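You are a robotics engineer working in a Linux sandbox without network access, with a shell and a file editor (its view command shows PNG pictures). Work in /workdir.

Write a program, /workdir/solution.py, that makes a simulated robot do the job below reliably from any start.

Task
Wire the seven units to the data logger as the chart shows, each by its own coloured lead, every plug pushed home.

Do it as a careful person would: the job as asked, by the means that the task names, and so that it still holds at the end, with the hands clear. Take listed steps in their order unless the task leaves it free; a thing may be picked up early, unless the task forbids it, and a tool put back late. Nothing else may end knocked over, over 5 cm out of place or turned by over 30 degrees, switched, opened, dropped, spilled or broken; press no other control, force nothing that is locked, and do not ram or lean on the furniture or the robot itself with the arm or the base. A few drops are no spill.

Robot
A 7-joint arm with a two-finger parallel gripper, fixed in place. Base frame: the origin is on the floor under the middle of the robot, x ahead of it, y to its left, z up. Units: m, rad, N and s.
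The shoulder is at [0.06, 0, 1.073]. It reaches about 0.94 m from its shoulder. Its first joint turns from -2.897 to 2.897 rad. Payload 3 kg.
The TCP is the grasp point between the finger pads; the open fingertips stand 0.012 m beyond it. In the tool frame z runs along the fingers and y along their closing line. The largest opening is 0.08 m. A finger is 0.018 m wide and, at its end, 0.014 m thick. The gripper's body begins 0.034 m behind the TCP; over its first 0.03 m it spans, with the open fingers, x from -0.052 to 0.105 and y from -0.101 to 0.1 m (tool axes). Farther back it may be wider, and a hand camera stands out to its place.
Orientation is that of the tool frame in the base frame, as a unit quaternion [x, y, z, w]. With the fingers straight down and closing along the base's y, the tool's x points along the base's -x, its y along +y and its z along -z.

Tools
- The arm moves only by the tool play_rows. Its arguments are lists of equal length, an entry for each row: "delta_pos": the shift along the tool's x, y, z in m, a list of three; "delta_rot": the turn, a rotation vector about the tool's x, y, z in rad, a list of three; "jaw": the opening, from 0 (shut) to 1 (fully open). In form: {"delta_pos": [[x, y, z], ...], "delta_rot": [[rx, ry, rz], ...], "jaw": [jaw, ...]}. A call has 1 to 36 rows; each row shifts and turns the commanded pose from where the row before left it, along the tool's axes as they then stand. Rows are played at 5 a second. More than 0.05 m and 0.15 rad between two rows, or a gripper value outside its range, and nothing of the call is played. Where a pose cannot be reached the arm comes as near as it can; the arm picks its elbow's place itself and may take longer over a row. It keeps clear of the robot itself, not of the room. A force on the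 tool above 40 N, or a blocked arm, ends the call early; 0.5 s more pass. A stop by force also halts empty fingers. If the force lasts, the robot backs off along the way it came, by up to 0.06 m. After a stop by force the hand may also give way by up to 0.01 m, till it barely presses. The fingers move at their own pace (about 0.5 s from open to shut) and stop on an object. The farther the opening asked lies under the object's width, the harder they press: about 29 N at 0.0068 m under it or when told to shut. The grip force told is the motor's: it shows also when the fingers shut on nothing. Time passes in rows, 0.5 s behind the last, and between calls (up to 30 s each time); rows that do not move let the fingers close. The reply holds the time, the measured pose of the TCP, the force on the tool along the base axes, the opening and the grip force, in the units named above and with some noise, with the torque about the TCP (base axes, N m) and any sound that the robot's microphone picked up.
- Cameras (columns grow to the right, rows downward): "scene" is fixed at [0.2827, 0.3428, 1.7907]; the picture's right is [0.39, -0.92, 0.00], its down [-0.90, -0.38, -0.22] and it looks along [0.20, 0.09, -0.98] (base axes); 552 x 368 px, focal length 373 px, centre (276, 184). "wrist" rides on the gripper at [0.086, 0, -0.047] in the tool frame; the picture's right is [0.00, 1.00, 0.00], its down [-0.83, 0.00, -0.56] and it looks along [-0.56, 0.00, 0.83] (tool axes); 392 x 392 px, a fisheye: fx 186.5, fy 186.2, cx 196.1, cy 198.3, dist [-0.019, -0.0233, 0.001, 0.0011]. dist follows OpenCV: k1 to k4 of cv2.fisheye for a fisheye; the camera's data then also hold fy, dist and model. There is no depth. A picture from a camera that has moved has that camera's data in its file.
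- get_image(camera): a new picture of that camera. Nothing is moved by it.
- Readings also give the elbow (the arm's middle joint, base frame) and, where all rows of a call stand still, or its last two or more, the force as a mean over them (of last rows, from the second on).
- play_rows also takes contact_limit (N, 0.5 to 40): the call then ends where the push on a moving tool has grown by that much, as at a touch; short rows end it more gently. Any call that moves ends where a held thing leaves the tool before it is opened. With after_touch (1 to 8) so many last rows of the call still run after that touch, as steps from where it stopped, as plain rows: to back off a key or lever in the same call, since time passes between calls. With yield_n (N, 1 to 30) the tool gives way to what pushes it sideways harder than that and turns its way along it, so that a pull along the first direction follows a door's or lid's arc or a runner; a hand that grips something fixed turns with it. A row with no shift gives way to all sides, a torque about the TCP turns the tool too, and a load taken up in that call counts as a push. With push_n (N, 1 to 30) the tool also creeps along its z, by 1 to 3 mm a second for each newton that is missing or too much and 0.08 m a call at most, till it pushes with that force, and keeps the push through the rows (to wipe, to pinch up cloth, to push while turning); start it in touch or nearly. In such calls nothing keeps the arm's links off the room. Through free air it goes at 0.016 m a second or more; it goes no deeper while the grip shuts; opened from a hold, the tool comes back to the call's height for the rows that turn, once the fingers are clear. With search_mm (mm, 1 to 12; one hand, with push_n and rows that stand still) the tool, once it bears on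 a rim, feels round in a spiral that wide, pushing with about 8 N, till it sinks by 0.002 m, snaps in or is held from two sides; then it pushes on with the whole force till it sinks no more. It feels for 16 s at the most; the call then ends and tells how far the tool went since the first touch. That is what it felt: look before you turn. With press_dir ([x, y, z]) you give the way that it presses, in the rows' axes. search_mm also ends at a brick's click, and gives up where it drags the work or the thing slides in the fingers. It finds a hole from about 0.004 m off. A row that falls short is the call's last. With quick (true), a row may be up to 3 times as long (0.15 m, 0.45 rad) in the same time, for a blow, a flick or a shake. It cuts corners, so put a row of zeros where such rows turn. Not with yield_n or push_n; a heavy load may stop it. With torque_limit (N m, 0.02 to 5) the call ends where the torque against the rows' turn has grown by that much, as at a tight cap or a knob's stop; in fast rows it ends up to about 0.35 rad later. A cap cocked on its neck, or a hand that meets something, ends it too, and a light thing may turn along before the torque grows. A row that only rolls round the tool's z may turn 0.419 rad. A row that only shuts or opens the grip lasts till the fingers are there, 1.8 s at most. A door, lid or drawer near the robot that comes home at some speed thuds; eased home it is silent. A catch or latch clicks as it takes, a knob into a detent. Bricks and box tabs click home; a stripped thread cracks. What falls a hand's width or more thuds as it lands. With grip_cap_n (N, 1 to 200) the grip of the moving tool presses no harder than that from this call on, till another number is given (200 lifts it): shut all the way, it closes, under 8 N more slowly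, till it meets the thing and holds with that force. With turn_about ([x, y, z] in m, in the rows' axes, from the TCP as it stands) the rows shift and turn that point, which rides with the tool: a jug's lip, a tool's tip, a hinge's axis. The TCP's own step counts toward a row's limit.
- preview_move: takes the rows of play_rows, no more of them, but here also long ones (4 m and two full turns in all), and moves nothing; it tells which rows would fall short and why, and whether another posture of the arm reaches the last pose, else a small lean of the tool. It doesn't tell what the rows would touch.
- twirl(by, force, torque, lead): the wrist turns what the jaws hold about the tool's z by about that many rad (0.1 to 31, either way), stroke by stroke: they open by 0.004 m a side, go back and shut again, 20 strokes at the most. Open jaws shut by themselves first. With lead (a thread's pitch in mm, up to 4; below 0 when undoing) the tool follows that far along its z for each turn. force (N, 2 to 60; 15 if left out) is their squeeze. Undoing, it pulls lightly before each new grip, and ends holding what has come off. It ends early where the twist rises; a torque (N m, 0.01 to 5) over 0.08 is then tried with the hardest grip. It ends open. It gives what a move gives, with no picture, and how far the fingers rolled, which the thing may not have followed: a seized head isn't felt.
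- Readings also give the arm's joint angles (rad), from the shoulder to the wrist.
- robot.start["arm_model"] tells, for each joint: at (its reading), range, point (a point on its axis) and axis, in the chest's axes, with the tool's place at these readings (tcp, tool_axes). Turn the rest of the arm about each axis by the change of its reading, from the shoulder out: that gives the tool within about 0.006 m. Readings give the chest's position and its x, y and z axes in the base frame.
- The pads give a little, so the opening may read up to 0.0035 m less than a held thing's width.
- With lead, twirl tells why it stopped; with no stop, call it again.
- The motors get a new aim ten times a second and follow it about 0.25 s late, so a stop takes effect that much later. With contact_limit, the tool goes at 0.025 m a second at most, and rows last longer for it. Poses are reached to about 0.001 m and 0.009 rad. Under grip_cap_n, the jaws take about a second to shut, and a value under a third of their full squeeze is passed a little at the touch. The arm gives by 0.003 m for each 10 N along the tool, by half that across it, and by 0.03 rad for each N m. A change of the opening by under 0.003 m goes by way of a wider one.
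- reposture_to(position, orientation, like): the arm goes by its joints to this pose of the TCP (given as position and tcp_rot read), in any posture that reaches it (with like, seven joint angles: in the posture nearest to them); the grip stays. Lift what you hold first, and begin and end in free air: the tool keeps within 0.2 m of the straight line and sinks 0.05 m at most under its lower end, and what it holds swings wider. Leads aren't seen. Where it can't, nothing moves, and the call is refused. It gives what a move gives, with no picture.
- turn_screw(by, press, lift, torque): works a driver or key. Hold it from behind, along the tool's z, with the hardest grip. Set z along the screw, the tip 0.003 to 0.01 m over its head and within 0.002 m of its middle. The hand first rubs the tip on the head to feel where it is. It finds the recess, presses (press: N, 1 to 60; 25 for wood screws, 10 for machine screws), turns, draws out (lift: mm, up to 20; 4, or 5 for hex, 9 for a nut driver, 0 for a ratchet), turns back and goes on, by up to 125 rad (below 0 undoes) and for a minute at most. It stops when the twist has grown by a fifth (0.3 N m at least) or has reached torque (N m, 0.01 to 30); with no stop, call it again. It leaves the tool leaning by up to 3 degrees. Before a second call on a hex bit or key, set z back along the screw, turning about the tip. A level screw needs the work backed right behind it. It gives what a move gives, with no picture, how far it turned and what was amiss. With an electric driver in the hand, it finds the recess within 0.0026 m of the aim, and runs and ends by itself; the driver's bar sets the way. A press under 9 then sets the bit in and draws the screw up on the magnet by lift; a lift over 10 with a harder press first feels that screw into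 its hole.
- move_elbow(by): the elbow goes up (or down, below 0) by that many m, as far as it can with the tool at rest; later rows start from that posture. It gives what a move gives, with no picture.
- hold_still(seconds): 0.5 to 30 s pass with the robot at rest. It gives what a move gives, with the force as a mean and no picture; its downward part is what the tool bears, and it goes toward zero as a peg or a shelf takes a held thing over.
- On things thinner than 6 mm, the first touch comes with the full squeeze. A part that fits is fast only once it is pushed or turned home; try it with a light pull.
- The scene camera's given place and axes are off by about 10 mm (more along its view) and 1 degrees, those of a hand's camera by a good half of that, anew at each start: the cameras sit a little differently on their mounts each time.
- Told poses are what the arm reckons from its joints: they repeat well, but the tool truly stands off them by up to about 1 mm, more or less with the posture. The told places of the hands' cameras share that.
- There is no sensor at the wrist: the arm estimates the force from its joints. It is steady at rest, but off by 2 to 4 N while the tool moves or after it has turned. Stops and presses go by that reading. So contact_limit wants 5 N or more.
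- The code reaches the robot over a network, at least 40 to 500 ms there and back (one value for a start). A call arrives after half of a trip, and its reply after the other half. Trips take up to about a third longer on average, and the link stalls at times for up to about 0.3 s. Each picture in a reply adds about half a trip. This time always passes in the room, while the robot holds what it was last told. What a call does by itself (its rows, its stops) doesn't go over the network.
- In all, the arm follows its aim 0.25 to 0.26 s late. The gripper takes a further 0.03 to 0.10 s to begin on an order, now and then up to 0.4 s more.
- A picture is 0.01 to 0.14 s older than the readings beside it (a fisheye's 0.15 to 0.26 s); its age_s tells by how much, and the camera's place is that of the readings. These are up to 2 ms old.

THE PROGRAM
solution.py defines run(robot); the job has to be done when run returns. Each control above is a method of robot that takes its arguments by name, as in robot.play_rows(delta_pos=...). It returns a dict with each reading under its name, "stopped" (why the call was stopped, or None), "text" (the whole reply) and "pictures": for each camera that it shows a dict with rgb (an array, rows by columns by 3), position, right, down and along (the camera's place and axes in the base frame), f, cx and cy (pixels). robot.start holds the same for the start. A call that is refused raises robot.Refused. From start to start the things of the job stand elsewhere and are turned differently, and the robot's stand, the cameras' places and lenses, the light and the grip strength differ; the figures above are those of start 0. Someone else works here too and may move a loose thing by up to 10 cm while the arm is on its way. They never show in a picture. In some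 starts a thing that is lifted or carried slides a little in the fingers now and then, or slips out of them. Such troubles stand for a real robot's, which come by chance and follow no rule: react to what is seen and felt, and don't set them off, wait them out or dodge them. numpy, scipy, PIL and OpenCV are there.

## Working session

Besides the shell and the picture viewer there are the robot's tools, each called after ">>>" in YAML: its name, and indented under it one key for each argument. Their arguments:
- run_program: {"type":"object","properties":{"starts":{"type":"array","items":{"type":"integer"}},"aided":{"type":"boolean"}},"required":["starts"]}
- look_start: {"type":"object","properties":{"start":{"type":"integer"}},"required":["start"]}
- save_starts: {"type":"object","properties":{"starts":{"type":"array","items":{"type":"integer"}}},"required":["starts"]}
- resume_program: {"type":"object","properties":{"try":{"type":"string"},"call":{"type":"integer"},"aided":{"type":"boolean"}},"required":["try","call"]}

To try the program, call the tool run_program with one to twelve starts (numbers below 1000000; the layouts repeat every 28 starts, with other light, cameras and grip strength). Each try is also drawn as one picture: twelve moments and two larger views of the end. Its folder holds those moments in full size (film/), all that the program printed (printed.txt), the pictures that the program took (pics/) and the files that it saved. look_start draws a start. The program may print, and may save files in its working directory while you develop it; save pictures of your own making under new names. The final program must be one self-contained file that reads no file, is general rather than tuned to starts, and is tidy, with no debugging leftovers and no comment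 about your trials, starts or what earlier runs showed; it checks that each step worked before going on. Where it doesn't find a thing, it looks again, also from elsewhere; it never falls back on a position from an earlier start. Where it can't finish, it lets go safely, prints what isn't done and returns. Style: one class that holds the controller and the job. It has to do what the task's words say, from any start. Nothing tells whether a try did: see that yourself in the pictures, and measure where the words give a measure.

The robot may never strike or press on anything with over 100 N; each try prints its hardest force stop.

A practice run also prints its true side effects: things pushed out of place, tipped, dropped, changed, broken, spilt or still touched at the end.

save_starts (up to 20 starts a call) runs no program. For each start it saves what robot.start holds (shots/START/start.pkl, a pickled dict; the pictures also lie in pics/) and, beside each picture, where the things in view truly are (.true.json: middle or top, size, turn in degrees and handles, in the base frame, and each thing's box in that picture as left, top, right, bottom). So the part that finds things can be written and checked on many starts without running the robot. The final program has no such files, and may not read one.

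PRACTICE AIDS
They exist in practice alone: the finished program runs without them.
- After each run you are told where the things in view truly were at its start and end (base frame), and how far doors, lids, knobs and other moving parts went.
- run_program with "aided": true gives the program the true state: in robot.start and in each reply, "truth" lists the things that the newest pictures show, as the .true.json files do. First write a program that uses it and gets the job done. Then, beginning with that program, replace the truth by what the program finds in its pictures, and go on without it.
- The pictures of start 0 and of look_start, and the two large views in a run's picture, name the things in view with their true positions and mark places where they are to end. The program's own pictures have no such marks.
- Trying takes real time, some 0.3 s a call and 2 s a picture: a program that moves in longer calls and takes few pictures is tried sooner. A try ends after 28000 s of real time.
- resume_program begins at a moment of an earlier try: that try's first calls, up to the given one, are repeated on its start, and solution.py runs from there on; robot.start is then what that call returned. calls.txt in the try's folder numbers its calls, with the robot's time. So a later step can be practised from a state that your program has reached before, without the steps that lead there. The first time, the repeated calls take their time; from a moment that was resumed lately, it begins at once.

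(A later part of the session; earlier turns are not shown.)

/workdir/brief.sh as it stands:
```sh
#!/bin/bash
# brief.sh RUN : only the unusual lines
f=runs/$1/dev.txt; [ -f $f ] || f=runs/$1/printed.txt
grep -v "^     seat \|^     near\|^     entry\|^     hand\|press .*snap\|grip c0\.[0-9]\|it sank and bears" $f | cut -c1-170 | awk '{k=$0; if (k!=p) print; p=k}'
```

View /workdir/v/b.png

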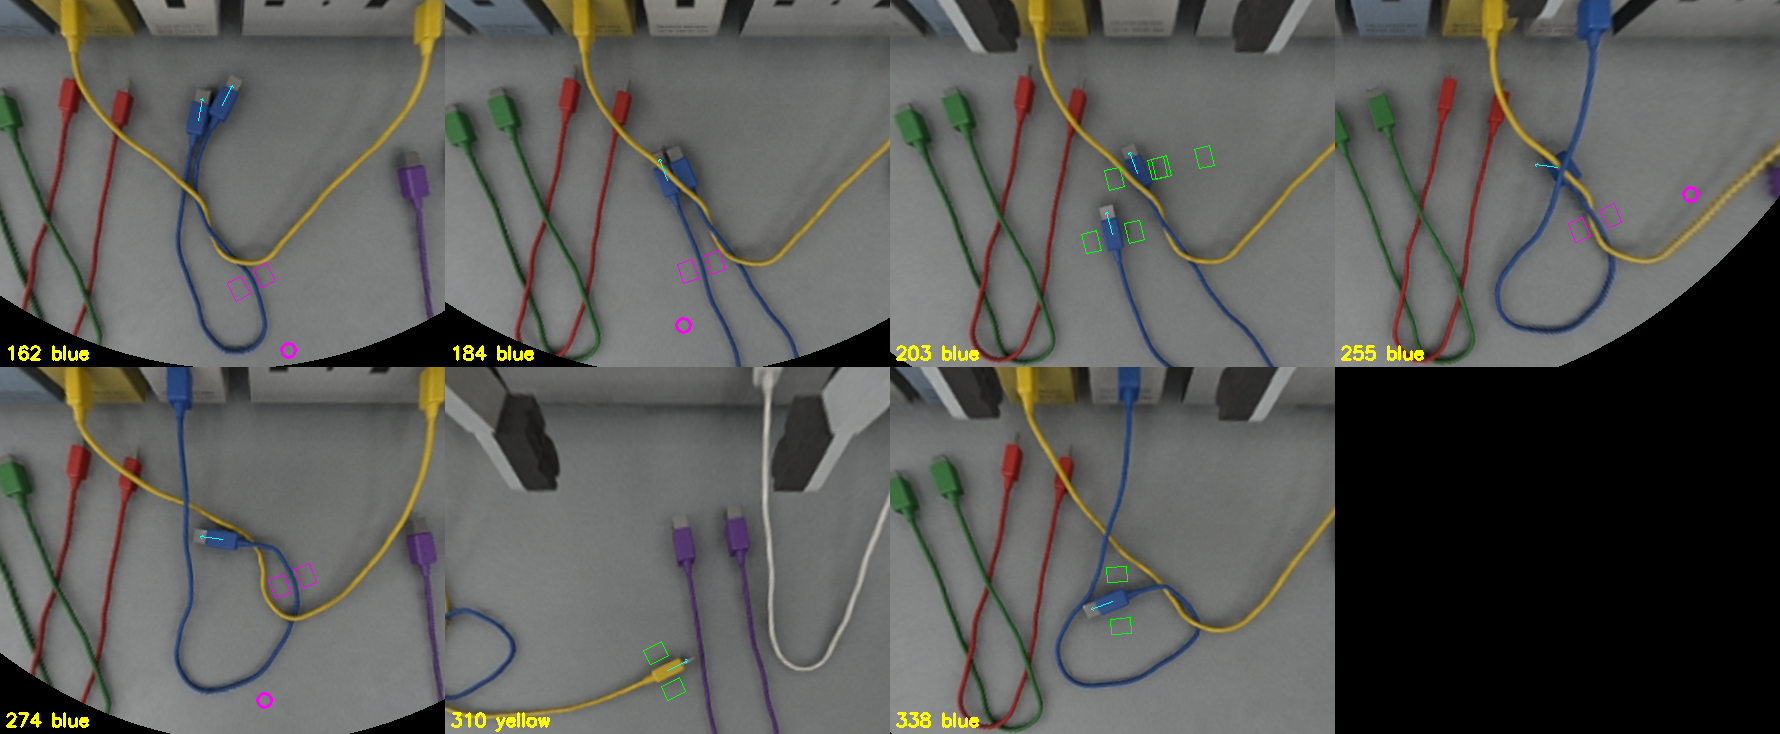

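View /workdir/v/a.png

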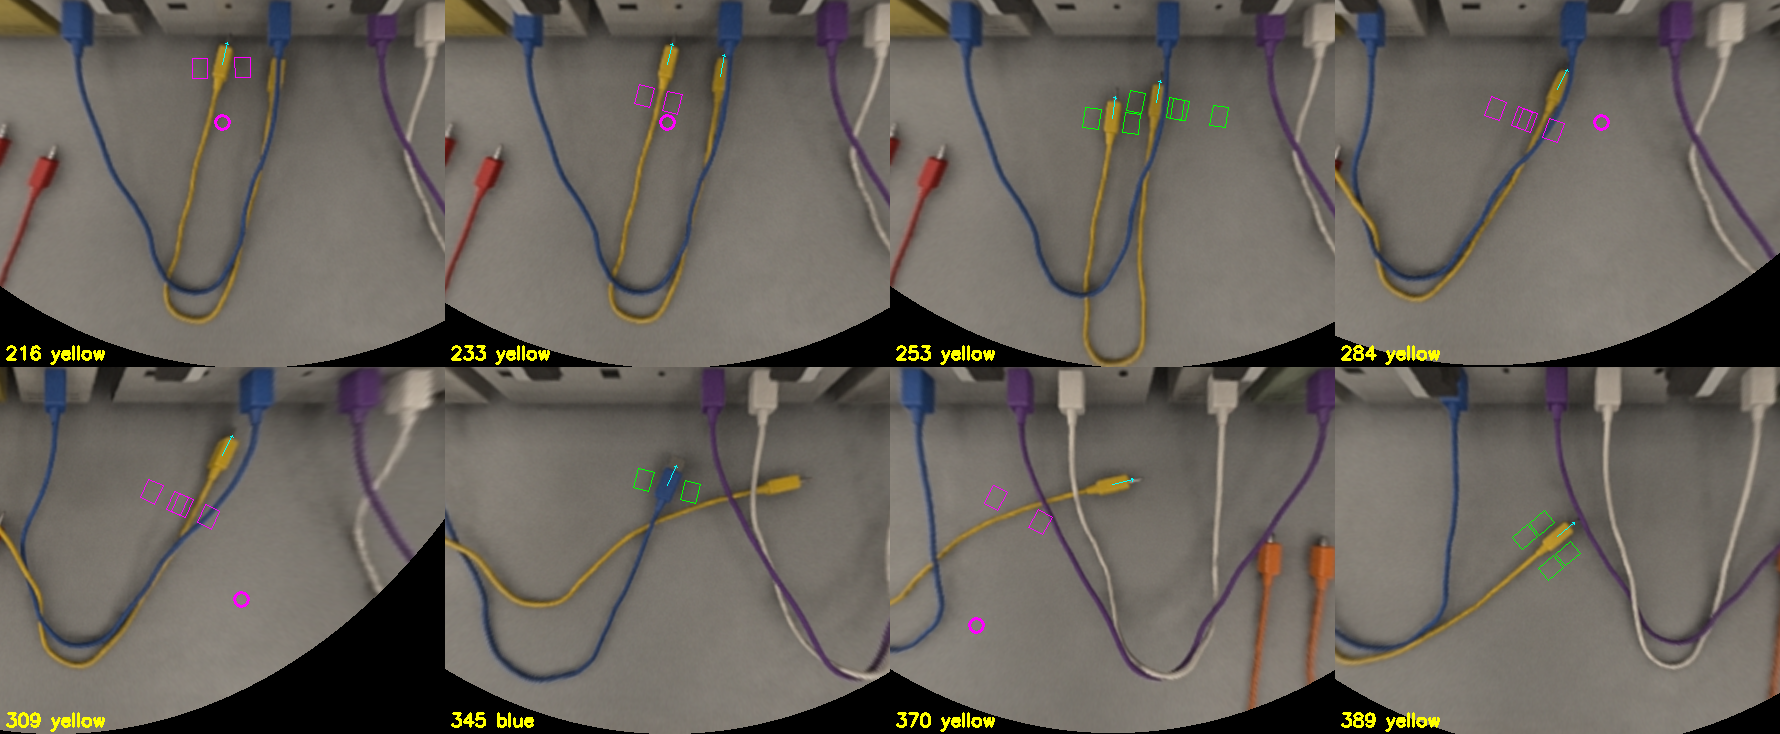

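>>> run_program:
  starts: [50,23,24,25,26,27,68,56,58,59,64,66]
  aided: true

```text
start 50: the program ran to its end; ended at 813 s after 444 calls; force stops 0; side effects: none; picture: runs/031_start50/film.png
truly, at the start (base frame, m): red lead middle [0.283, 0.404, 0.743]; red plug middle [0.377, 0.505, 0.746], turned -53.0 degrees; red plug middle [0.406, 0.466, 0.746], turned -53.0 degrees; green lead middle [0.18, 0.497, 0.743]; green plug middle [0.277, 0.591, 0.746], turned -56.0 degrees; green plug middle [0.304, 0.551, 0.746], turned -56.0 degrees; yellow lead middle [0.44, 0.23, 0.743]; yellow plug middle [0.506, 0.351, 0.746], turned -39.0 degrees; yellow plug middle [0.543, 0.321, 0.746], turned -39.0 degrees; blue lead middle [0.363, 0.305, 0.743]; blue plug middle [0.45, 0.411, 0.747], turned -49.0 degrees; blue plug middle [0.481, 0.375, 0.747], turned -49.0 degrees; white lead middle [0.572, 0.034, 0.744]; white plug middle [0.66, 0.136, 0.746], turned -29.0 degrees; white plug middle [0.619, 0.161, 0.746], turned -31.0 degrees; purple lead middle [0.549, 0.127, 0.743]
truly, at the end (base frame, m): red lead middle [0.39, 0.453, 0.77]; red plug middle [0.558, 0.386, 0.78], turned -45.0 degrees; red plug middle [0.32, 0.624, 0.78], turned -45.0 degrees; green lead middle [0.366, 0.406, 0.758]; green plug middle [0.372, 0.569, 0.78], turned -44.0 degrees; green plug middle [0.53, 0.411, 0.78], turned -45.0 degrees; yellow lead middle [0.434, 0.347, 0.759]; yellow plug middle [0.426, 0.518, 0.78], turned -45.0 degrees; yellow plug middle [0.612, 0.333, 0.78], turned -45.0 degrees; blue lead middle [0.445, 0.318, 0.755]; blue plug middle [0.479, 0.464, 0.779], turned -44.0 degrees; blue plug middle [0.585, 0.359, 0.78], turned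 -45.0 degrees; white lead middle [0.607, 0.152, 0.758]; white plug middle [0.743, 0.198, 0.78], turned -45.0 degrees; white plug middle [0.664, 0.277, 0.78], turned -45.0 degrees; purple lead middle [0.624, 0.151, 0.76]
FILLED 14 draws 1 pops 0 notes 0

start 23: the program ran to its end; ended at 744 s after 504 calls; force stops 0; side effects: none; picture: runs/031_start23/film.png
truly, at the start (base frame, m): red lead middle [0.256, 0.378, 0.743]; red plug middle [0.306, 0.506, 0.746], turned -31.0 degrees; red plug middle [0.347, 0.481, 0.746], turned -31.0 degrees; green lead middle [0.096, 0.526, 0.743]; green plug middle [0.225, 0.563, 0.746], turned -84.0 degrees; green plug middle [0.23, 0.515, 0.746], turned -84.0 degrees; yellow lead middle [0.444, 0.303, 0.743]; yellow plug middle [0.535, 0.409, 0.746], turned -44.0 degrees; yellow plug middle [0.562, 0.37, 0.746], turned -50.0 degrees; blue lead middle [0.353, 0.327, 0.743]; blue plug middle [0.413, 0.45, 0.747], turned -36.0 degrees; blue plug middle [0.452, 0.422, 0.747], turned -36.0 degrees; white lead middle [0.578, 0.141, 0.743]; white plug middle [0.71, 0.173, 0.746], turned -66.0 degrees; white plug middle [0.69, 0.217, 0.746], turned -66.0 degrees; purple lead middle [0.512, 0.242, 0.743]
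truly, at the end (base frame, m): red lead middle [0.37, 0.506, 0.761]; red plug middle [0.32, 0.695, 0.78], turned -45.0 degrees; red plug middle [0.558, 0.457, 0.78], turned -45.0 degrees; green lead middle [0.367, 0.475, 0.76]; green plug middle [0.371, 0.64, 0.78], turned -45.0 degrees; green plug middle [0.53, 0.482, 0.78], turned -45.0 degrees; yellow lead middle [0.435, 0.417, 0.76]; yellow plug middle [0.426, 0.589, 0.78], turned -45.0 degrees; yellow plug middle [0.612, 0.403, 0.78], turned -45.0 degrees; blue lead middle [0.443, 0.39, 0.756]; blue plug middle [0.479, 0.536, 0.779], turned -45.0 degrees; blue plug middle [0.585, 0.43, 0.78], turned -45.0 degrees; white lead middle [0.625, 0.206, 0.758]; white plug middle [0.743, 0.269, 0.78], turned -45.0 degrees; white plug middle [0.664, 0.348, 0.78], turned -45.0 degrees; purple lead middle [0.632, 0.21, 0.759]
FILLED 14 draws 1 pops 0 notes 2

start 24: the program ran to its end; ended at 649 s after 420 calls; force stops 0; side effects: none; picture: runs/031_start24/film.png
truly, at the start (base frame, m): red lead middle [0.141, 0.316, 0.742]; red plug middle [0.189, 0.453, 0.746], turned -26.0 degrees; red plug middle [0.212, 0.419, 0.746], turned -15.0 degrees; green lead middle [0.026, 0.445, 0.742]; green plug middle [0.104, 0.556, 0.746], turned -45.0 degrees; green plug middle [0.138, 0.522, 0.746], turned -45.0 degrees; yellow lead middle [0.346, 0.251, 0.743]; yellow plug middle [0.442, 0.35, 0.746], turned -54.0 degrees; yellow plug middle [0.47, 0.311, 0.746], turned -54.0 degrees; blue lead middle [0.251, 0.331, 0.743]; blue plug middle [0.33, 0.444, 0.747], turned -40.0 degrees; blue plug middle [0.362, 0.41, 0.747], turned -49.0 degrees; white lead middle [0.486, 0.105, 0.743]; white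 plug middle [0.611, 0.147, 0.746], turned -65.0 degrees; white plug middle [0.597, 0.186, 0.746], turned -65.0 degrees; purple lead middle [0.461, 0.142, 0.745]
truly, at the end (base frame, m): red lead middle [0.264, 0.47, 0.761]; red plug middle [0.214, 0.66, 0.78], turned -45.0 degrees; red plug middle [0.452, 0.422, 0.78], turned -45.0 degrees; green lead middle [0.26, 0.44, 0.761]; green plug middle [0.265, 0.605, 0.78], turned -45.0 degrees; green plug middle [0.423, 0.447, 0.78], turned -45.0 degrees; yellow lead middle [0.331, 0.379, 0.76]; yellow plug middle [0.32, 0.554, 0.78], turned -45.0 degrees; yellow plug middle [0.506, 0.368, 0.78], turned -45.0 degrees; blue lead middle [0.338, 0.354, 0.757]; blue plug middle [0.373, 0.5, 0.78], turned -45.0 degrees; blue plug middle [0.479, 0.395, 0.78], turned -45.0 degrees; white lead middle [0.502, 0.186, 0.759]; white plug middle [0.636, 0.234, 0.781], turned -45.0 degrees; white plug middle [0.558, 0.313, 0.78], turned -45.0 degrees; purple lead middle [0.526, 0.175, 0.76]
FILLED 14 draws 0 pops 0 notes 0

start 25: the program ran to its end; ended at 1135 s after 661 calls; force stops 0; side effects: none; picture: runs/031_start25/film.png
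truly, at the start (base frame, m): red lead middle [0.305, 0.247, 0.743]; red plug middle [0.347, 0.378, 0.746], turned -28.0 degrees; red plug middle [0.39, 0.355, 0.746], turned -28.0 degrees; green lead middle [0.229, 0.324, 0.743]; green plug middle [0.288, 0.446, 0.746], turned -36.0 degrees; green plug middle [0.327, 0.417, 0.746], turned -36.0 degrees; yellow lead middle [0.491, 0.086, 0.744]; yellow plug middle [0.567, 0.195, 0.746], turned -48.0 degrees; yellow plug middle [0.595, 0.177, 0.746], turned -36.0 degrees; blue lead middle [0.463, 0.115, 0.746]; blue plug middle [0.478, 0.25, 0.747], turned -18.0 degrees; blue plug middle [0.522, 0.24, 0.747], turned -15.0 degrees; white lead middle [0.585, -0.038, 0.743]; white plug middle [0.715, -0.003, 0.746], turned -65.0 degrees; white plug middle [0.695, 0.04, 0.746], turned -65.0 degrees; purple lead middle [0.523, 0.086, 0.744]
truly, at the end (base frame, m): red lead middle [0.404, 0.329, 0.759]; red plug middle [0.356, 0.518, 0.78], turned -44.0 degrees; red plug middle [0.593, 0.28, 0.78], turned -45.0 degrees; green plug middle [0.407, 0.464, 0.78], turned -45.0 degrees; green plug middle [0.565, 0.305, 0.779], turned -45.0 degrees; yellow lead middle [0.473, 0.238, 0.759]; yellow plug middle [0.647, 0.226, 0.78], turned -44.0 degrees; blue lead middle [0.492, 0.203, 0.756]; blue plug middle [0.62, 0.252, 0.78], turned -42.0 degrees; white lead middle [0.646, 0.041, 0.758]; white plug middle [0.778, 0.092, 0.78], turned -45.0 degrees; white plug middle [0.699, 0.171, 0.78], turned -45.0 degrees; purple lead middle [0.664, 0.036, 0.762]; purple plug middle [0.833, 0.041, 0.78], turned -45.0 degrees; purple plug middle [0.674, 0.199, 0.781], turned -45.0 degrees; orange lead middle [0.719, -0.019, 0.759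]
FILLED 14 draws 4 pops 0 notes 5

start 26: the program ran to its end; ended at 620 s after 424 calls; force stops 0; side effects: none; picture: runs/031_start26/film.png
truly, at the start (base frame, m): red lead middle [0.279, 0.326, 0.743]; red plug middle [0.314, 0.465, 0.746], turned -21.0 degrees; red plug middle [0.348, 0.437, 0.746], turned -22.0 degrees; green lead middle [0.221, 0.409, 0.743]; green plug middle [0.242, 0.542, 0.746], turned -19.0 degrees; green plug middle [0.287, 0.527, 0.746], turned -19.0 degrees; yellow lead middle [0.405, 0.232, 0.743]; yellow plug middle [0.522, 0.309, 0.746], turned -66.0 degrees; yellow plug middle [0.536, 0.263, 0.746], turned -68.0 degrees; blue lead middle [0.361, 0.317, 0.744]; blue plug middle [0.436, 0.42, 0.747], turned -47.0 degrees; blue plug middle [0.48, 0.4, 0.747], turned -47.0 degrees; white lead middle [0.582, 0.096, 0.743]; white plug middle [0.706, 0.149, 0.746], turned -57.0 degrees; white plug middle [0.68, 0.189, 0.746], turned -57.0 degrees; purple lead middle [0.501, 0.21, 0.743]
truly, at the end (base frame, m): red lead middle [0.384, 0.429, 0.76]; red plug middle [0.32, 0.624, 0.78], turned -45.0 degrees; red plug middle [0.558, 0.386, 0.78], turned -45.0 degrees; green lead middle [0.367, 0.404, 0.761]; green plug middle [0.371, 0.57, 0.78], turned -45.0 degrees; green plug middle [0.53, 0.411, 0.78], turned -45.0 degrees; yellow lead middle [0.437, 0.343, 0.76]; yellow plug middle [0.426, 0.518, 0.78], turned -45.0 degrees; yellow plug middle [0.612, 0.333, 0.78], turned -45.0 degrees; blue lead middle [0.436, 0.335, 0.758]; blue plug middle [0.479, 0.465, 0.78], turned -45.0 degrees; blue plug middle [0.585, 0.359, 0.78], turned -45.0 degrees; white lead middle [0.608, 0.151, 0.758];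 white plug middle [0.743, 0.198, 0.78], turned -45.0 degrees; white plug middle [0.664, 0.277, 0.78], turned -45.0 degrees; purple lead middle [0.629, 0.144, 0.759]
FILLED 14 draws 0 pops 0 notes 0

start 27: the program ran to its end; ended at 746 s after 489 calls; force stops 0; side effects: none; picture: runs/031_start27/film.png
truly, at the start (base frame, m): red lead middle [0.338, 0.256, 0.743]; red plug middle [0.348, 0.393, 0.746], turned -14.0 degrees; red plug middle [0.395, 0.381, 0.746], turned -14.0 degrees; green lead middle [0.207, 0.387, 0.743]; green plug middle [0.294, 0.49, 0.746], turned -50.0 degrees; green plug middle [0.325, 0.453, 0.746], turned -50.0 degrees; yellow lead middle [0.509, 0.138, 0.743]; yellow plug middle [0.548, 0.27, 0.746], turned -26.0 degrees; yellow plug middle [0.591, 0.249, 0.746], turned -26.0 degrees; blue lead middle [0.478, 0.22, 0.743]; blue plug middle [0.5, 0.355, 0.747], turned -19.0 degrees; blue plug middle [0.545, 0.339, 0.747], turned -19.0 degrees; white lead middle [0.675, 0.029, 0.743]; white plug middle [0.78, 0.114, 0.746], turned -41.0 degrees; white plug middle [0.743, 0.146, 0.746], turned -41.0 degrees; purple lead middle [0.573, 0.072, 0.743]
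truly, at the end (base frame, m): red lead middle [0.405, 0.4, 0.761]; red plug middle [0.356, 0.589, 0.78], turned -45.0 degrees; red plug middle [0.594, 0.351, 0.78], turned -45.0 degrees; green lead middle [0.402, 0.369, 0.761]; green plug middle [0.407, 0.534, 0.78], turned -45.0 degrees; green plug middle [0.565, 0.376, 0.78], turned -45.0 degrees; yellow lead middle [0.473, 0.31, 0.756]; yellow plug middle [0.462, 0.483, 0.78], turned -44.0 degrees; yellow plug middle [0.647, 0.297, 0.78], turned -45.0 degrees; blue lead middle [0.479, 0.284, 0.757]; blue plug middle [0.514, 0.43, 0.78], turned -45.0 degrees; blue plug middle [0.62, 0.324, 0.78], turned -45.0 degrees; white lead middle [0.643, 0.115, 0.757]; white plug middle [0.778, 0.163, 0.78], turned -45.0 degrees; white plug middle [0.699, 0.242, 0.779], turned -45.0 degrees; purple lead middle [0.667, 0.104, 0.76]
FILLED 14 draws 2 pops 0 notes 2

start 68: the program ran to its end; ended at 973 s after 656 calls; force stops 1, the hardest at 42 N; side effects: none; picture: runs/031_start68/film.png
truly, at the start (base frame, m): red lead middle [0.41, 0.437, 0.743]; red plug middle [0.455, 0.568, 0.746], turned -29.0 degrees; red plug middle [0.497, 0.544, 0.746], turned -29.0 degrees; green lead middle [0.357, 0.507, 0.743]; green plug middle [0.353, 0.642, 0.746], turned -8.0 degrees; green plug middle [0.401, 0.635, 0.746], turned -8.0 degrees; yellow lead middle [0.512, 0.281, 0.743]; yellow plug middle [0.586, 0.397, 0.746], turned -43.0 degrees; yellow plug middle [0.621, 0.364, 0.746], turned -43.0 degrees; blue lead middle [0.478, 0.368, 0.743]; blue plug middle [0.521, 0.498, 0.747], turned -28.0 degrees; blue plug middle [0.563, 0.476, 0.747], turned -28.0 degrees; white lead middle [0.579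, 0.172, 0.743]; white plug middle [0.715, 0.166, 0.746], turned -79.0 degrees; white plug middle [0.707, 0.213, 0.746], turned -78.0 degrees; purple lead middle [0.583, 0.226, 0.744]
truly, at the end (base frame, m): red lead middle [0.441, 0.504, 0.763]; red plug middle [0.391, 0.695, 0.78], turned -45.0 degrees; red plug middle [0.629, 0.457, 0.78], turned -45.0 degrees; green lead middle [0.439, 0.475, 0.756]; green plug middle [0.442, 0.64, 0.78], turned -45.0 degrees; green plug middle [0.6, 0.481, 0.779], turned -43.0 degrees; yellow lead middle [0.502, 0.417, 0.761]; yellow plug middle [0.496, 0.588, 0.78], turned -44.0 degrees; yellow plug middle [0.681, 0.402, 0.78], turned -46.0 degrees; blue lead middle [0.509, 0.43, 0.759]; blue plug middle [0.655, 0.43, 0.78], turned -45.0 degrees; blue plug middle [0.55, 0.536, 0.78], turned -45.0 degrees; white lead middle [0.711, 0.201, 0.757]; white plug middle [0.814, 0.269, 0.78], turned -45.0 degrees; white plug middle [0.734, 0.348, 0.779], turned -45.0 degrees; purple lead middle [0.718, 0.224, 0.763]
FILLED 14 draws 11 pops 0 notes 6

start 56: the program ran to its end; ended at 1401 s after 862 calls; force stops 0; side effects: none; picture: runs/031_start56/film.png
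truly, at the start (base frame, m): red lead middle [0.348, 0.452, 0.745]; red plug middle [0.413, 0.588, 0.746], turned -30.0 degrees; red plug middle [0.423, 0.54, 0.747], turned -16.0 degrees; green lead middle [0.187, 0.62, 0.743]; green plug middle [0.3, 0.693, 0.746], turned -67.0 degrees; green plug middle [0.319, 0.649, 0.746], turned -67.0 degrees; yellow lead middle [0.458, 0.371, 0.744]; yellow plug middle [0.575, 0.45, 0.746], turned -62.0 degrees; yellow plug middle [0.584, 0.412, 0.746], turned -60.0 degrees; blue lead middle [0.353, 0.392, 0.744]; blue plug middle [0.435, 0.477, 0.747], turned -66.0 degrees; blue plug middle [0.478, 0.471, 0.747], turned -49.0 degrees; white lead middle [0.674, 0.16, 0.743]; white plug middle [0.757, 0.267, 0.746], turned -28.0 degrees; white plug middle [0.715, 0.289, 0.746], turned -28.0 degrees; purple lead middle [0.509, 0.35, 0.744]
truly, at the end (base frame, m): red lead middle [0.407, 0.536, 0.764]; red plug middle [0.356, 0.73, 0.78], turned -44.0 degrees; red plug middle [0.593, 0.493, 0.78], turned -46.0 degrees; green lead middle [0.4, 0.515, 0.76]; green plug middle [0.407, 0.676, 0.78], turned -44.0 degrees; green plug middle [0.565, 0.518, 0.78], turned -45.0 degrees; yellow lead middle [0.479, 0.447, 0.761]; yellow plug middle [0.462, 0.624, 0.78], turned -45.0 degrees; yellow plug middle [0.647, 0.439, 0.78], turned -45.0 degrees; blue lead middle [0.481, 0.423, 0.759]; blue plug middle [0.514, 0.571, 0.78], turned -45.0 degrees; blue plug middle [0.62, 0.465, 0.78], turned -45.0 degrees; white lead middle [0.65, 0.254, 0.758]; white plug middle [0.778, 0.304, 0.78], turned -45.0 degrees; white plug middle [0.7, 0.382, 0.78], turned -43.0 degrees; purple lead middle [0.667, 0.246, 0.76]
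FILLED 14 draws 16 pops 0 notes 7

start 58: the program ran to its end; ended at 767 s after 483 calls; force stops 0; side effects: none; picture: runs/031_start58/film.png
truly, at the start (base frame, m): red lead middle [0.21, 0.363, 0.744]; red plug middle [0.256, 0.494, 0.746], turned -36.0 degrees; red plug middle [0.3, 0.466, 0.746], turned -29.0 degrees; green lead middle [0.112, 0.556, 0.743]; green plug middle [0.21, 0.649, 0.746], turned -57.0 degrees; green plug middle [0.236, 0.609, 0.746], turned -57.0 degrees; yellow lead middle [0.428, 0.235, 0.743]; yellow plug middle [0.458, 0.369, 0.746], turned -22.0 degrees; yellow plug middle [0.502, 0.351, 0.746], turned -22.0 degrees; blue lead middle [0.25, 0.443, 0.743]; blue plug middle [0.37, 0.517, 0.747], turned -66.0 degrees; blue plug middle [0.38, 0.469, 0.747], turned -63.0 degrees; white lead middle [0.576, 0.123, 0.743]; white plug middle [0.684, 0.208, 0.746], turned -38.0 degrees; white plug middle [0.647, 0.236, 0.746], turned -41.0 degrees; purple lead middle [0.532, 0.136, 0.744]
truly, at the end (base frame, m): red lead middle [0.305, 0.497, 0.765]; red plug middle [0.249, 0.694, 0.78], turned -44.0 degrees; red plug middle [0.487, 0.457, 0.78], turned -46.0 degrees; green lead middle [0.3, 0.476, 0.758]; green plug middle [0.301, 0.64, 0.78], turned -45.0 degrees; green plug middle [0.459, 0.482, 0.78], turned -45.0 degrees; yellow lead middle [0.366, 0.415, 0.762]; yellow plug middle [0.356, 0.589, 0.78], turned -45.0 degrees; yellow plug middle [0.541, 0.403, 0.78], turned -45.0 degrees; blue lead middle [0.359, 0.424, 0.759]; blue plug middle [0.408, 0.536, 0.78], turned -45.0 degrees; blue plug middle [0.513, 0.43, 0.78], turned -46.0 degrees; white lead middle [0.54, 0.219, 0.758]; white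 plug middle [0.672, 0.269, 0.78], turned -45.0 degrees; white plug middle [0.593, 0.348, 0.78], turned -45.0 degrees; purple lead middle [0.561, 0.21, 0.76]
FILLED 14 draws 3 pops 0 notes 0

start 59: the program ran to its end; ended at 740 s after 478 calls; force stops 0; side effects: none; picture: runs/031_start59/film.png
truly, at the start (base frame, m): red lead middle [0.306, 0.346, 0.743]; red plug middle [0.436, 0.394, 0.746], turned -80.0 degrees; red plug middle [0.444, 0.346, 0.746], turned -80.0 degrees; green lead middle [0.16, 0.382, 0.743]; green plug middle [0.275, 0.453, 0.746], turned -68.0 degrees; green plug middle [0.293, 0.409, 0.746], turned -68.0 degrees; yellow lead middle [0.47, 0.08, 0.743]; yellow plug middle [0.563, 0.181, 0.746], turned -53.0 degrees; yellow plug middle [0.593, 0.143, 0.746], turned -53.0 degrees; blue lead middle [0.424, 0.154, 0.743]; blue plug middle [0.465, 0.285, 0.747], turned -27.0 degrees; blue plug middle [0.507, 0.263, 0.747], turned -28.0 degrees; white lead middle [0.675, -0.058, 0.743]; white plug middle [0.753, 0.053, 0.746], turned -25.0 degrees; white plug middle [0.71, 0.073, 0.746], turned -25.0 degrees; purple lead middle [0.577, 0.002, 0.743]
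truly, at the end (base frame, m): red lead middle [0.405, 0.329, 0.762]; red plug middle [0.356, 0.518, 0.78], turned -45.0 degrees; red plug middle [0.593, 0.28, 0.78], turned -45.0 degrees; green lead middle [0.402, 0.3, 0.756]; green plug middle [0.407, 0.464, 0.779], turned -45.0 degrees; green plug middle [0.565, 0.306, 0.78], turned -45.0 degrees; yellow lead middle [0.472, 0.237, 0.761]; yellow plug middle [0.462, 0.412, 0.78], turned -45.0 degrees; yellow plug middle [0.647, 0.227, 0.78], turned -45.0 degrees; blue lead middle [0.474, 0.217, 0.756]; blue plug middle [0.514, 0.359, 0.779], turned -45.0 degrees; blue plug middle [0.62, 0.253, 0.78], turned -45.0 degrees; white lead middle [0.643, 0.044, 0.758]; white plug middle [0.778, 0.092, 0.78], turned -45.0 degrees; white plug middle [0.699, 0.171, 0.78], turned -45.0 degrees; purple lead middle [0.665, 0.036, 0.76]
FILLED 14 draws 1 pops 0 notes 1

start 64: the simulator could not run this start; take another

start 66: the simulator could not run this start; take another
```

```bash
cd /workdir; df -h /workdir | tail -1; du -sh runs; ls runs | tail -14; for s in 23 25 27 68 56 59; do echo "== $s"; ./brief.sh 031_start$s; done
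```

```text
/dev/vda        252G  5.7G   76G   8% /
4.0G	runs
030_start21
030_start22
031_start23
031_start24
031_start25
031_start26
031_start27
031_start50
031_start56
031_start58
031_start59
031_start64
031_start66
031_start68
== 23
     touch [28.0, -88.0, 0.0] 0.5 [-0.5, -0.8, 0.7] 0.7394 0.7519
frame [0.6206 0.4113 0.7399] mount [-7.1, -2.6, 8.4, 12.4, 1.5, -11.9]
order ('yellow', 'white', 'blue', 'red', 'green', 'purple', 'orange') {('yellow', 'blue'): 0.7, ('yellow', 'red'): 0.2, ('white', 'purple'): 1.3}
     press [0.2, -3.9, -0.7]  [0.3, -4.7, 1.3]
the fingers found no plug in port 3
[343] t=498 purple->port 5 at [76.9, -65.0] -19 m0.67 grip c2.5 h-1 d2 sh AS-40 hold 2.0 b48 (c1.0 h-24 d48 AS-10)
[368] t=540 purple->port 5 at [77.2, -61.3] -1 m0.81 grip c1.7 h-1 d2 AS-40 hold None
something lies in the way of the fingers at the purple plug
[386] t=566 purple->port 5 at [71.9, -52.9] 16 m0.92 grip c31.8 h-1 d6 RUN50 hold 1.0 b28 (c0.3 h16 d28)
   DRAW [386] t=566 purple [71.9, -52.9] 1.0 b28 (c0.3 h16 d28) to [41.9, -80.0]
[406] t=592 purple->port 5 at [24.2, -56.7] 31 m0.93 grip c1.4 h13 d3 RUN20 hold None
     regrip [0.2, 0.4, 0.3]  [-3.3, -19.6, 6.0]
== 25
     touch [88.0, -200.0, 0.0] -0.2 [0.5, -0.8, 0.7] 0.7404 0.7522
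frame [0.6557 0.2353 0.7402] mount [-3.8, 1.9, -5.3, -11.5, 4.5, -0.9]
order ('white', 'blue', 'red', 'green', 'orange', 'yellow', 'purple') {('white', 'purple'): 1.4, ('blue', 'yellow'): 1.2, ('blue', 'purple'): 0.6, ('red', 'green'): 1.2, 
[212] t=323 green->port 1 at [-361.0, -102.6] 9 m0.91 grip c4.2 h9 d3 RUN35 hold 1.1 b32 (c0.3 h9 d32)
[237] t=362 green->port 1 at [-357.5, -62.5] 42 m0.91 grip c18.8 h16 d6 sh hold 4.8 b36 (c2.6 h10 d36 AS30)
   DRAW [237] t=362 green [-357.5, -62.5] 4.8 b36 (c2.6 h10 d36 AS30) to [-397.5, -130.0]
   UNKINK [269] t=474 [-399.3, -172.7, 2.7] c0.0
the fingers closed to 0.0112 m on the green plug
   ROLLED [306] t=532 0.3 0.0112
   ROLLED [310] t=539 -0.3 0.017
     press [0.7, -0.7, -5.1]  [-0.4, 0.1, 1.0]
the fingers found no plug in port 1
[338] t=584 green->port 1 at [-92.0, -22.3] -31 m0.94 grip None hold 2.6 b40 (c1.0 h-11 d40)
   DRAW [338] t=584 green [-92.0, -22.3] 2.6 b40 (c1.0 h-11 d40) to [-82.0, -120.0]
[358] t=617 green->port 1 at [-62.1, -140.8] -52 m0.78 grip c1.9 h-52 d3 sh hold None
the fingers closed to 0.0112 m on the green plug
[380] t=656 green->port 1 at [-59.9, -151.7] -62 m0.92 grip c1.0 h-62 d2 sh hold None
the fingers closed to 0.0112 m on the green plug
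[402] t=696 green->port 1 at [-64.3, -133.9] -57 m0.88 grip c1.3 h-57 d6 RUN20 hold None
   UNKINK [411] t=714 [-104.6, -158.1, 15.7] c1.0
the fingers closed to 0.0112 m on the green plug
[484] t=832 yellow->BUMPER at [-35.9, -90.9] -8 m0.82 grip c3.5 h9 d3 sh AS-30 hold 7.8 b76 (c2.4 h-8 d76)
[509] t=876 yellow->BUMPER at [-37.1, -80.7] -17 m0.81 grip c5.9 h-17 d6 sh AS-20 hold 5.1 b84 (c0.9 h9 d84)
[535] t=922 purple->TRACKER at [56.7, -123.3] -64 m0.94 grip c1.1 h-47 d2 RUN20 hold None
[535] t=922 purple->port 5 at [38.4, -74.4] -54 m0.92 grip None hold 5.5 b68 (c1.6 h-43 d68 AS30)
[562] t=970 purple->port 5 at [57.7, -16.3] -60 m0.91 grip None hold 10.6 b160 (c0.9 h89 d130 fl8)
   DRAW [562] t=970 purple [57.7, -16.3] 10.6 b160 (c0.9 h89 d130 fl8) to [103.1, -190.8]
   REFIT purple [-14.7, -75.3, 22.7] m0.93
[584] t=1006 purple->port 5 at [-14.7, -75.3] 17 m0.00 grip None hold 7.2 b108 (c0.3 h43 d107 fl3)
   DRAW [584] t=1006 purple [-14.7, -75.3] 7.2 b108 (c0.3 h43 d107 fl3) to [144.3, -192.9]
[628] t=1080 green->port 1 at [-93.9, -117.9] -64 m0.93 grip c1.3 h-47 d2 AS10 hold None
== 27
     touch [-132.0, -200.0, 0.0] -0.8 [0.8, -3.0, -0.9] 0.7407 0.7519
frame [0.6545 0.3067 0.7399] mount [-1.3, 1.9, -5.3, -3.5, -2.1, -1.6]
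order ('yellow', 'blue', 'purple', 'white', 'red', 'green', 'orange') {('yellow', 'blue'): 0.3, ('yellow', 'red'): 0.4, ('purple', 'white'): 0.4, ('red', 'green'): 1.2}
[62] t=85 yellow->BUMPER at [-51.0, -103.3] 19 m0.94 grip c1.0 h19 d2 sh hold None
     search [1.0, 1.1, 1.0] snap [0.9, -3.3, 1.3]
something lies in the way of the fingers at the blue plug
[156] t=211 blue->CAMERA at [-150.7, -21.2] 0 m0.93 grip c3.3 h0 d6 hold 1.0 b14 (c0.3 h0 d14)
   DRAW [156] t=211 blue [-150.7, -21.2] 1.0 b14 (c0.3 h0 d14) to [-150.7, -80.0]
something lies in the way of the fingers at the blue lead
[173] t=230 blue->CAMERA at [-151.0, -21.5] 0 m0.93 grip c6.3 h0 d6 hold 1.2 b28 (c0.3 h0 d28)
   DRAW [173] t=230 blue [-151.0, -21.5] 1.2 b28 (c0.3 h0 d28) to [-151.0, -80.0]
     search [0.9, -2.5, -2.2]  [3.1, 0.8, 0.2]
     press [1.1, -1.6, -2.2]  [1.2, -0.1, -1.9]
     regrip [1.2, 0.9, -0.6] snap [4.3, -1.1, 1.2]
     search [1.0, -1.8, 0.4] snap [0.5, -0.2, -4.2]
[325] t=480 red->port 2 at [-236.9, -133.4] 30 m0.95 grip c2.1 h30 d3 RUN20 hold None
[350] t=522 red->port 2 at [-232.4, -116.7] -41 m0.90 grip c2.4 h-41 d6 RUN35 hold None
[377] t=568 green->port 1 at [-338.9, -128.8] -6 m0.95 grip c1.2 h-6 d6 RUN20 hold None
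     search [1.1, 1.1, 0.3] snap [-1.6, -1.4, 2.0]
== 68
     touch [124.0, -68.0, 0.0] -0.7 [1.1, -0.4, 1.1] 0.7411 0.7524
frame [0.6902 0.412  0.7404] mount [-0.4, -5.8, -1.3, 2.7, -11.6, -0.5]
order ('green', 'white', 'orange', 'red', 'purple', 'yellow', 'blue') {('green', 'blue'): 1.0, ('white', 'purple'): 1.8, ('orange', 'purple'): 0.2, ('red', 'yellow'): 0.3
[62] t=81 green->port 1 at [-362.9, -46.0] 34 m0.94 grip c1.2 h8 d3 hold None
     search [0.4, -2.3, -0.6] snap [-2.3, -2.3, -2.6]
[272] t=350 purple->TRACKER at [75.0, -71.6] 1 m0.87 grip c11.6 h1 d6 AS10 hold 4.2 b132 (c0.3 h44 d127 fl3)
   DRAW [272] t=350 purple [30.6, -90.7] 0.5 b3 (c0.3 h25 d3) to [40.6, -130.0]
[292] t=378 purple->TRACKER at [74.5, -72.1] 12 m0.90 grip c2.5 h-5 d3 sh AS-40 hold None
something lies in the way of the fingers at the purple plug
[311] t=448 purple->TRACKER at [75.7, -71.3] 29 m0.95 grip c5.9 h20 d6 AS-20 hold 4.2 b26 (c1.4 h29 d26 AS-20)
[337] t=492 purple->port 5 at [84.6, -75.7] 55 m0.94 grip None hold 6.0 b26 (c3.4 h27 d26 AS-30 fl4)
   DRAW [337] t=492 purple [84.6, -75.7] 6.0 b26 (c3.4 h27 d26 AS-30 fl4) to [44.6, -80.0]
the fingers closed to 0.0000 m on the purple lead
[354] t=517 purple->port 5 at [86.2, -63.7] 51 m0.93 grip None hold 8.5 b28 (c5.9 h17 d28 AS-40 fl5)
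   DRAW [354] t=517 purple [86.2, -63.7] 8.5 b28 (c5.9 h17 d28 AS-40 fl5) to [66.2, -100.0]
the fingers closed to 0.0000 m on the purple lead
[371] t=541 purple->port 5 at [88.2, -57.5] 50 m0.92 grip None hold 9.1 b196 (c0.6 h47 d195 fl8)
   DRAW [371] t=541 purple [88.2, -57.5] 9.1 b196 (c0.6 h47 d195 fl8) to [275.9, -197.9]
the fingers closed to 0.0000 m on the purple lead
[388] t=565 purple->port 5 at [86.9, -57.6] 49 m0.93 grip None hold 8.1 b28 (c5.9 h9 d28 AS-40 fl3)
   DRAW [388] t=565 purple [86.9, -57.6] 8.1 b28 (c5.9 h9 d28 AS-40 fl3) to [66.9, -100.0]
the fingers closed to 0.0000 m on the purple lead
[405] t=591 purple->port 5 at [70.7, -53.8] 51 m0.94 grip None hold 5.4 b28 (c3.3 h11 d28 AS-40)
   DRAW [405] t=591 purple [70.7, -53.8] 5.4 b28 (c3.3 h11 d28 AS-40) to [40.7, -80.0]
[476] t=706 blue->port 3 at [-186.9, -27.5] -5 m0.92 grip None hold 0.9 b14 (c0.3 h-5 d14)
[476] t=706 blue->port 3 at [-151.4, -14.7] -5 m0.91 grip None hold 3.4 b32 (c0.3 h-2 d32)
   DRAW [476] t=706 blue [-186.9, -27.5] 0.9 b14 (c0.3 h-5 d14) to [-196.9, -80.0]
something lies in the way of the fingers at the blue lead
[493] t=730 blue->port 3 at [-151.6, -15.3] -5 m0.91 grip None hold 3.2 b28 (c0.3 h-5 d28)
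[493] t=730 blue->port 3 at [-187.0, -27.7] -4 m0.92 grip None hold 1.1 b26 (c0.3 h-4 d26)
   DRAW [493] t=730 blue [-187.0, -27.7] 1.1 b26 (c0.3 h-4 d26) to [-197.0, -80.0]
[513] t=758 blue->port 3 at [-150.2, -19.0] 0 m0.92 grip None hold 3.2 b26 (c0.3 h-0 d26)
[538] t=798 blue->CAMERA at [-141.0, -11.1] 20 m0.93 grip None hold 5.0 b144 (c0.3 h-8 d141)
   DRAW [538] t=798 blue [-141.0, -11.1] 5.0 b144 (c0.3 h-8 d141) to [-172.6, -215.7]
   [548] t=823.2 stop: stopped in row 3: the force on the tool passed its limit at 42 N (the readings a [7.8, 3.1, -1.3]
[557] t=831 blue->CAMERA at [-131.9, -52.2] 8 m0.92 grip c17.4 h-9 d6 AS-30 hold 4.2 b14 (c1.5 h8 d14 AS-30)
   DRAW [557] t=831 blue [-131.9, -52.2] 4.2 b14 (c1.5 h8 d14 AS-30) to [-201.9, -80.0]
[577] t=860 blue->CAMERA at [-209.8, -74.0] 44 m0.95 grip c1.2 h18 d3 hold None
[602] t=897 purple->port 5 at [40.7, -46.1] 26 m0.94 grip c30.8 h9 d3 RUN20 hold 1.2 b28 (c0.5 h15 d28)
   DRAW [602] t=897 purple [40.7, -46.1] 1.2 b28 (c0.5 h15 d28) to [40.7, -90.0]
== 56
     touch [40.0, -200.0, 0.0] -1.1 [-0.4, -1.2, -0.3] 0.7416 0.7525
frame [0.6548 0.4479 0.7405] mount [-2.3, -3.0, -1.0, 5.9, 1.7, -3.3]
order ('orange', 'yellow', 'purple', 'white', 'blue', 'green', 'red') {('orange', 'white'): 1.0, ('yellow', 'purple'): 0.9, ('yellow', 'blue'): 1.1, ('yellow', 'red'): 2.
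     search [1.0, -1.2, -2.7] snap [1.1, 1.1, 0.9]
[140] t=213 yellow->port 4 at [-25.1, -27.0] -28 m0.88 grip c1.2 h-2 d2 hold None
something lies in the way of the fingers at the yellow plug
[158] t=236 yellow->port 4 at [-25.1, -26.9] -27 m0.88 grip c4.2 h-2 d3 hold 1.8 b28 (c0.5 h-13 d28)
   DRAW [158] t=236 yellow [-25.1, -26.9] 1.8 b28 (c0.5 h-13 d28) to [-65.1, -80.0]
something lies in the way of the fingers at the yellow lead
[175] t=259 yellow->port 4 at [-25.1, -26.8] -27 m0.88 grip c4.2 h-2 d2 hold 1.8 b44 (c0.5 h-13 d44)
   DRAW [175] t=259 yellow [-25.1, -26.8] 1.8 b44 (c0.5 h-13 d44) to [-65.1, -80.0]
[195] t=288 yellow->port 4 at [-45.8, -46.1] -13 m0.93 grip c3.0 h-13 d3 hold 1.4 b14 (c0.3 h-13 d14)
   DRAW [195] t=288 yellow [-45.8, -46.1] 1.4 b14 (c0.3 h-13 d14) to [-95.8, -80.0]
     search [0.9, -1.3, 1.4]  [0.7, 0.3, -1.5]
[242] t=357 purple->port 5 at [27.4, -71.9] -66 m0.90 grip None hold 5.2 b32 (c2.8 h-20 d32 AS30)
     search [1.0, -2.1, -0.0] snap [0.6, -1.6, -2.5]
[267] t=400 purple->port 5 at [40.8, -57.3] 34 m0.94 grip c1.2 h8 d2 hold None
[292] t=457 white->port 6 at [127.4, -22.6] 42 m0.95 grip None hold 2.4 b48 (c0.9 h14 d48)
[292] t=457 white->SONAR at [158.3, -12.5] 61 m0.93 grip None hold 7.2 b132 (c2.0 h16 d131 AS20)
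   DRAW [292] t=457 white [127.4, -22.6] 2.4 b48 (c0.9 h14 d48) to [177.4, -80.0]
[312] t=487 white->port 6 at [173.5, -73.5] -7 m0.98 grip c2.1 h-7 d6 RUN20 hold 2.5 b28 (c0.3 h-7 d28 fl1)
[312] t=487 white->port 6 at [157.2, -15.4] 41 m0.99 grip None hold 6.8 b84 (c0.5 h24 d84)
[339] t=536 white->SONAR at [156.6, -15.1] 40 m0.98 grip None hold 2.8 b44 (c1.7 h0 d44)
   DRAW [339] t=536 white [156.6, -15.1] 2.8 b44 (c1.7 h0 d44) to [166.6, -80.0]
something lies in the way of the fingers at the white lead
[356] t=564 white->SONAR at [156.6, -15.1] 40 m0.97 grip None hold 3.0 b28 (c2.1 h0 d28)
   DRAW [356] t=564 white [156.6, -15.1] 3.0 b28 (c2.1 h0 d28) to [166.6, -80.0]
something lies in the way of the fingers at the white lead
[373] t=587 white->SONAR at [157.1, -14.0] 48 m0.98 grip None hold 3.7 b68 (c0.9 h13 d68)
   DRAW [373] t=587 white [157.1, -14.0] 3.7 b68 (c0.9 h13 d68) to [174.9, -122.8]
[395] t=618 white->SONAR at [131.4, -19.6] 51 m0.96 grip None hold 3.3 b40 (c1.7 h5 d40)
   DRAW [395] t=618 white [131.4, -19.6] 3.3 b40 (c1.7 h5 d40) to [21.4, -130.0]
something lies in the way of the fingers at the white lead
[412] t=645 white->SONAR at [131.7, -20.1] 51 m0.94 grip None hold 3.7 b56 (c0.9 h11 d56)
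   DRAW [412] t=645 white [131.7, -20.1] 3.7 b56 (c0.9 h11 d56) to [182.3, -145.9]
[434] t=677 white->SONAR at [96.5, -22.2] 40 m0.88 grip None hold 10.0 b56 (c2.3 h8 d55 AS30)
   DRAW [434] t=677 white [96.5, -22.2] 10.0 b56 (c2.3 h8 d55 AS30) to [199.5, -65.0]
[453] t=707 blue->CAMERA at [-186.0, -126.3] -15 m0.70 grip c1.8 h-41 d0 hold None
[478] t=752 blue->CAMERA at [-192.3, -118.6] 3 m0.75 grip c10.0 h-14 d1 sh AS30 hold 4.4 b144 (c0.3 h66 d134)
   DRAW [478] t=752 blue [-192.3, -118.6] 4.4 b144 (c0.3 h66 d134) to [-33.6, -255.3]
[551] t=867 blue->CAMERA at [-104.8, -225.8] 54 m0.00 grip None hold 2.3 b48 (c0.9 h108 d45)
   DRAW [551] t=867 blue [-104.8, -225.8] 2.3 b48 (c0.9 h108 d45) to [-104.8, -120.0]
the fingers closed to 0.0132 m on the blue plug
[618] t=982 blue->CAMERA at [-196.1, -175.5] 47 m0.94 grip c25.3 h47 d6 sh RUN35 hold 9.0 b156 (c0.3 h84 d149)
   DRAW [618] t=982 blue [-196.1, -175.5] 9.0 b156 (c0.3 h84 d149) to [32.0, -194.4]
[637] t=1015 blue->CAMERA at [-121.0, -216.7] 88 m0.93 grip c6.8 h62 d6 sh RUN20 hold 2.4 b48 (c1.2 h114 d48)
     search [0.9, -1.4, -0.8] snap [0.8, -2.1, -0.7]
[714] t=1144 red->BEACON at [-240.7, -184.0] 44 m0.95 grip c6.6 h52 d6 sh hold 3.8 b64 (c0.3 h41 d64)
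[714] t=1144 red->port 2 at [-169.7, -151.8] 60 m0.78 grip c22.1 h60 d6 sh RUN50 hold 5.7 b128 (c0.3 h31 d126)
   DRAW [714] t=1144 red [-240.7, -184.0] 3.8 b64 (c0.3 h41 d64) to [-128.9, -248.0]
[733] t=1176 red->BEACON at [-177.8, -194.0] 40 m0.96 grip c4.4 h40 d6 sh RUN20 hold 2.4 b14 (c1.4 h40 d14 sh)
[733] t=1176 red->port 2 at [-169.3, -151.8] 57 m0.76 grip c24.9 h57 d6 sh RUN50 hold 4.3 b128 (c0.3 h60 d128)
   REFIT red [-64.7, -137.3, 8.3] m0.59
[763] t=1232 red->port 2 at [-64.7, -137.3] -39 m0.59 grip c13.4 h-31 d0 AS-40 hold 4.9 b140 (c0.3 h-76 d136)
   DRAW [763] t=1232 red [-64.7, -137.3] 4.9 b140 (c0.3 h-76 d136) to [-247.0, -160.7]
[809] t=1313 white->SONAR at [166.9, -22.9] 36 m0.99 grip None hold 1.4 b40 (c0.5 h13 d40)
   DRAW [809] t=1313 white [166.9, -22.9] 1.4 b40 (c0.5 h13 d40) to [176.9, -80.0]
== 59
     touch [4.0, -64.0, 0.0] -1.0 [-1.7, -1.6, -0.3] 0.7413 0.7523
frame [0.6546 0.2361 0.7403] mount [2.5, -1.6, -3.3, 1.9, -1.7, 1.4]
order ('purple', 'white', 'blue', 'green', 'orange', 'red', 'yellow') {('purple', 'white'): 0.5, ('purple', 'orange'): 1.0, ('blue', 'yellow'): 0.5}
     search [1.2, 1.5, -0.1] snap [1.2, -0.4, 0.0]
   [170] t=233.1 stop: stopped in row 9: the held thing left the tool; the commanded pose is now the me [0.2, -0.7, -1.9]
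the blue plug slipped or caught on its way
[281] t=387 orange->port 7 at [260.7, -86.0] 10 m0.93 grip c2.3 h10 d3 RUN50 hold None
[306] t=458 orange->port 7 at [260.9, -86.0] 10 m0.93 grip c1.1 h10 d3 AS30 hold None
     search [1.1, 1.9, 0.7] snap [1.8, -2.7, 0.7]
[338] t=508 red->BEACON at [-242.7, -11.1] -52 m0.92 grip None hold 3.6 b152 (c0.3 h-12 d149)
[338] t=508 red->port 2 at [-181.3, -19.1] -45 m0.85 grip None hold 5.5 b56 (c0.9 h-13 d56)
   DRAW [338] t=508 red [-242.7, -11.1] 3.6 b152 (c0.3 h-12 d149) to [-364.5, -229.4]
[357] t=540 red->BEACON at [-314.7, -86.3] -21 m0.85 grip c2.8 h-12 d2 sh AS30 hold 1.3 b48 (c0.3 h-18 d48)
[382] t=582 red->BEACON at [-322.1, -54.9] 26 m0.90 grip c4.7 h9 d6 sh AS30 hold 3.8 b9 (c2.2 h12 d9 AS30)
[408] t=628 yellow->BUMPER at [-27.6, -105.8] -7 m0.94 grip c1.6 h-7 d3 AS10 hold None
     regrip [0.9, 2.3, 1.2]  [3.2, -11.7, 4.3]
```

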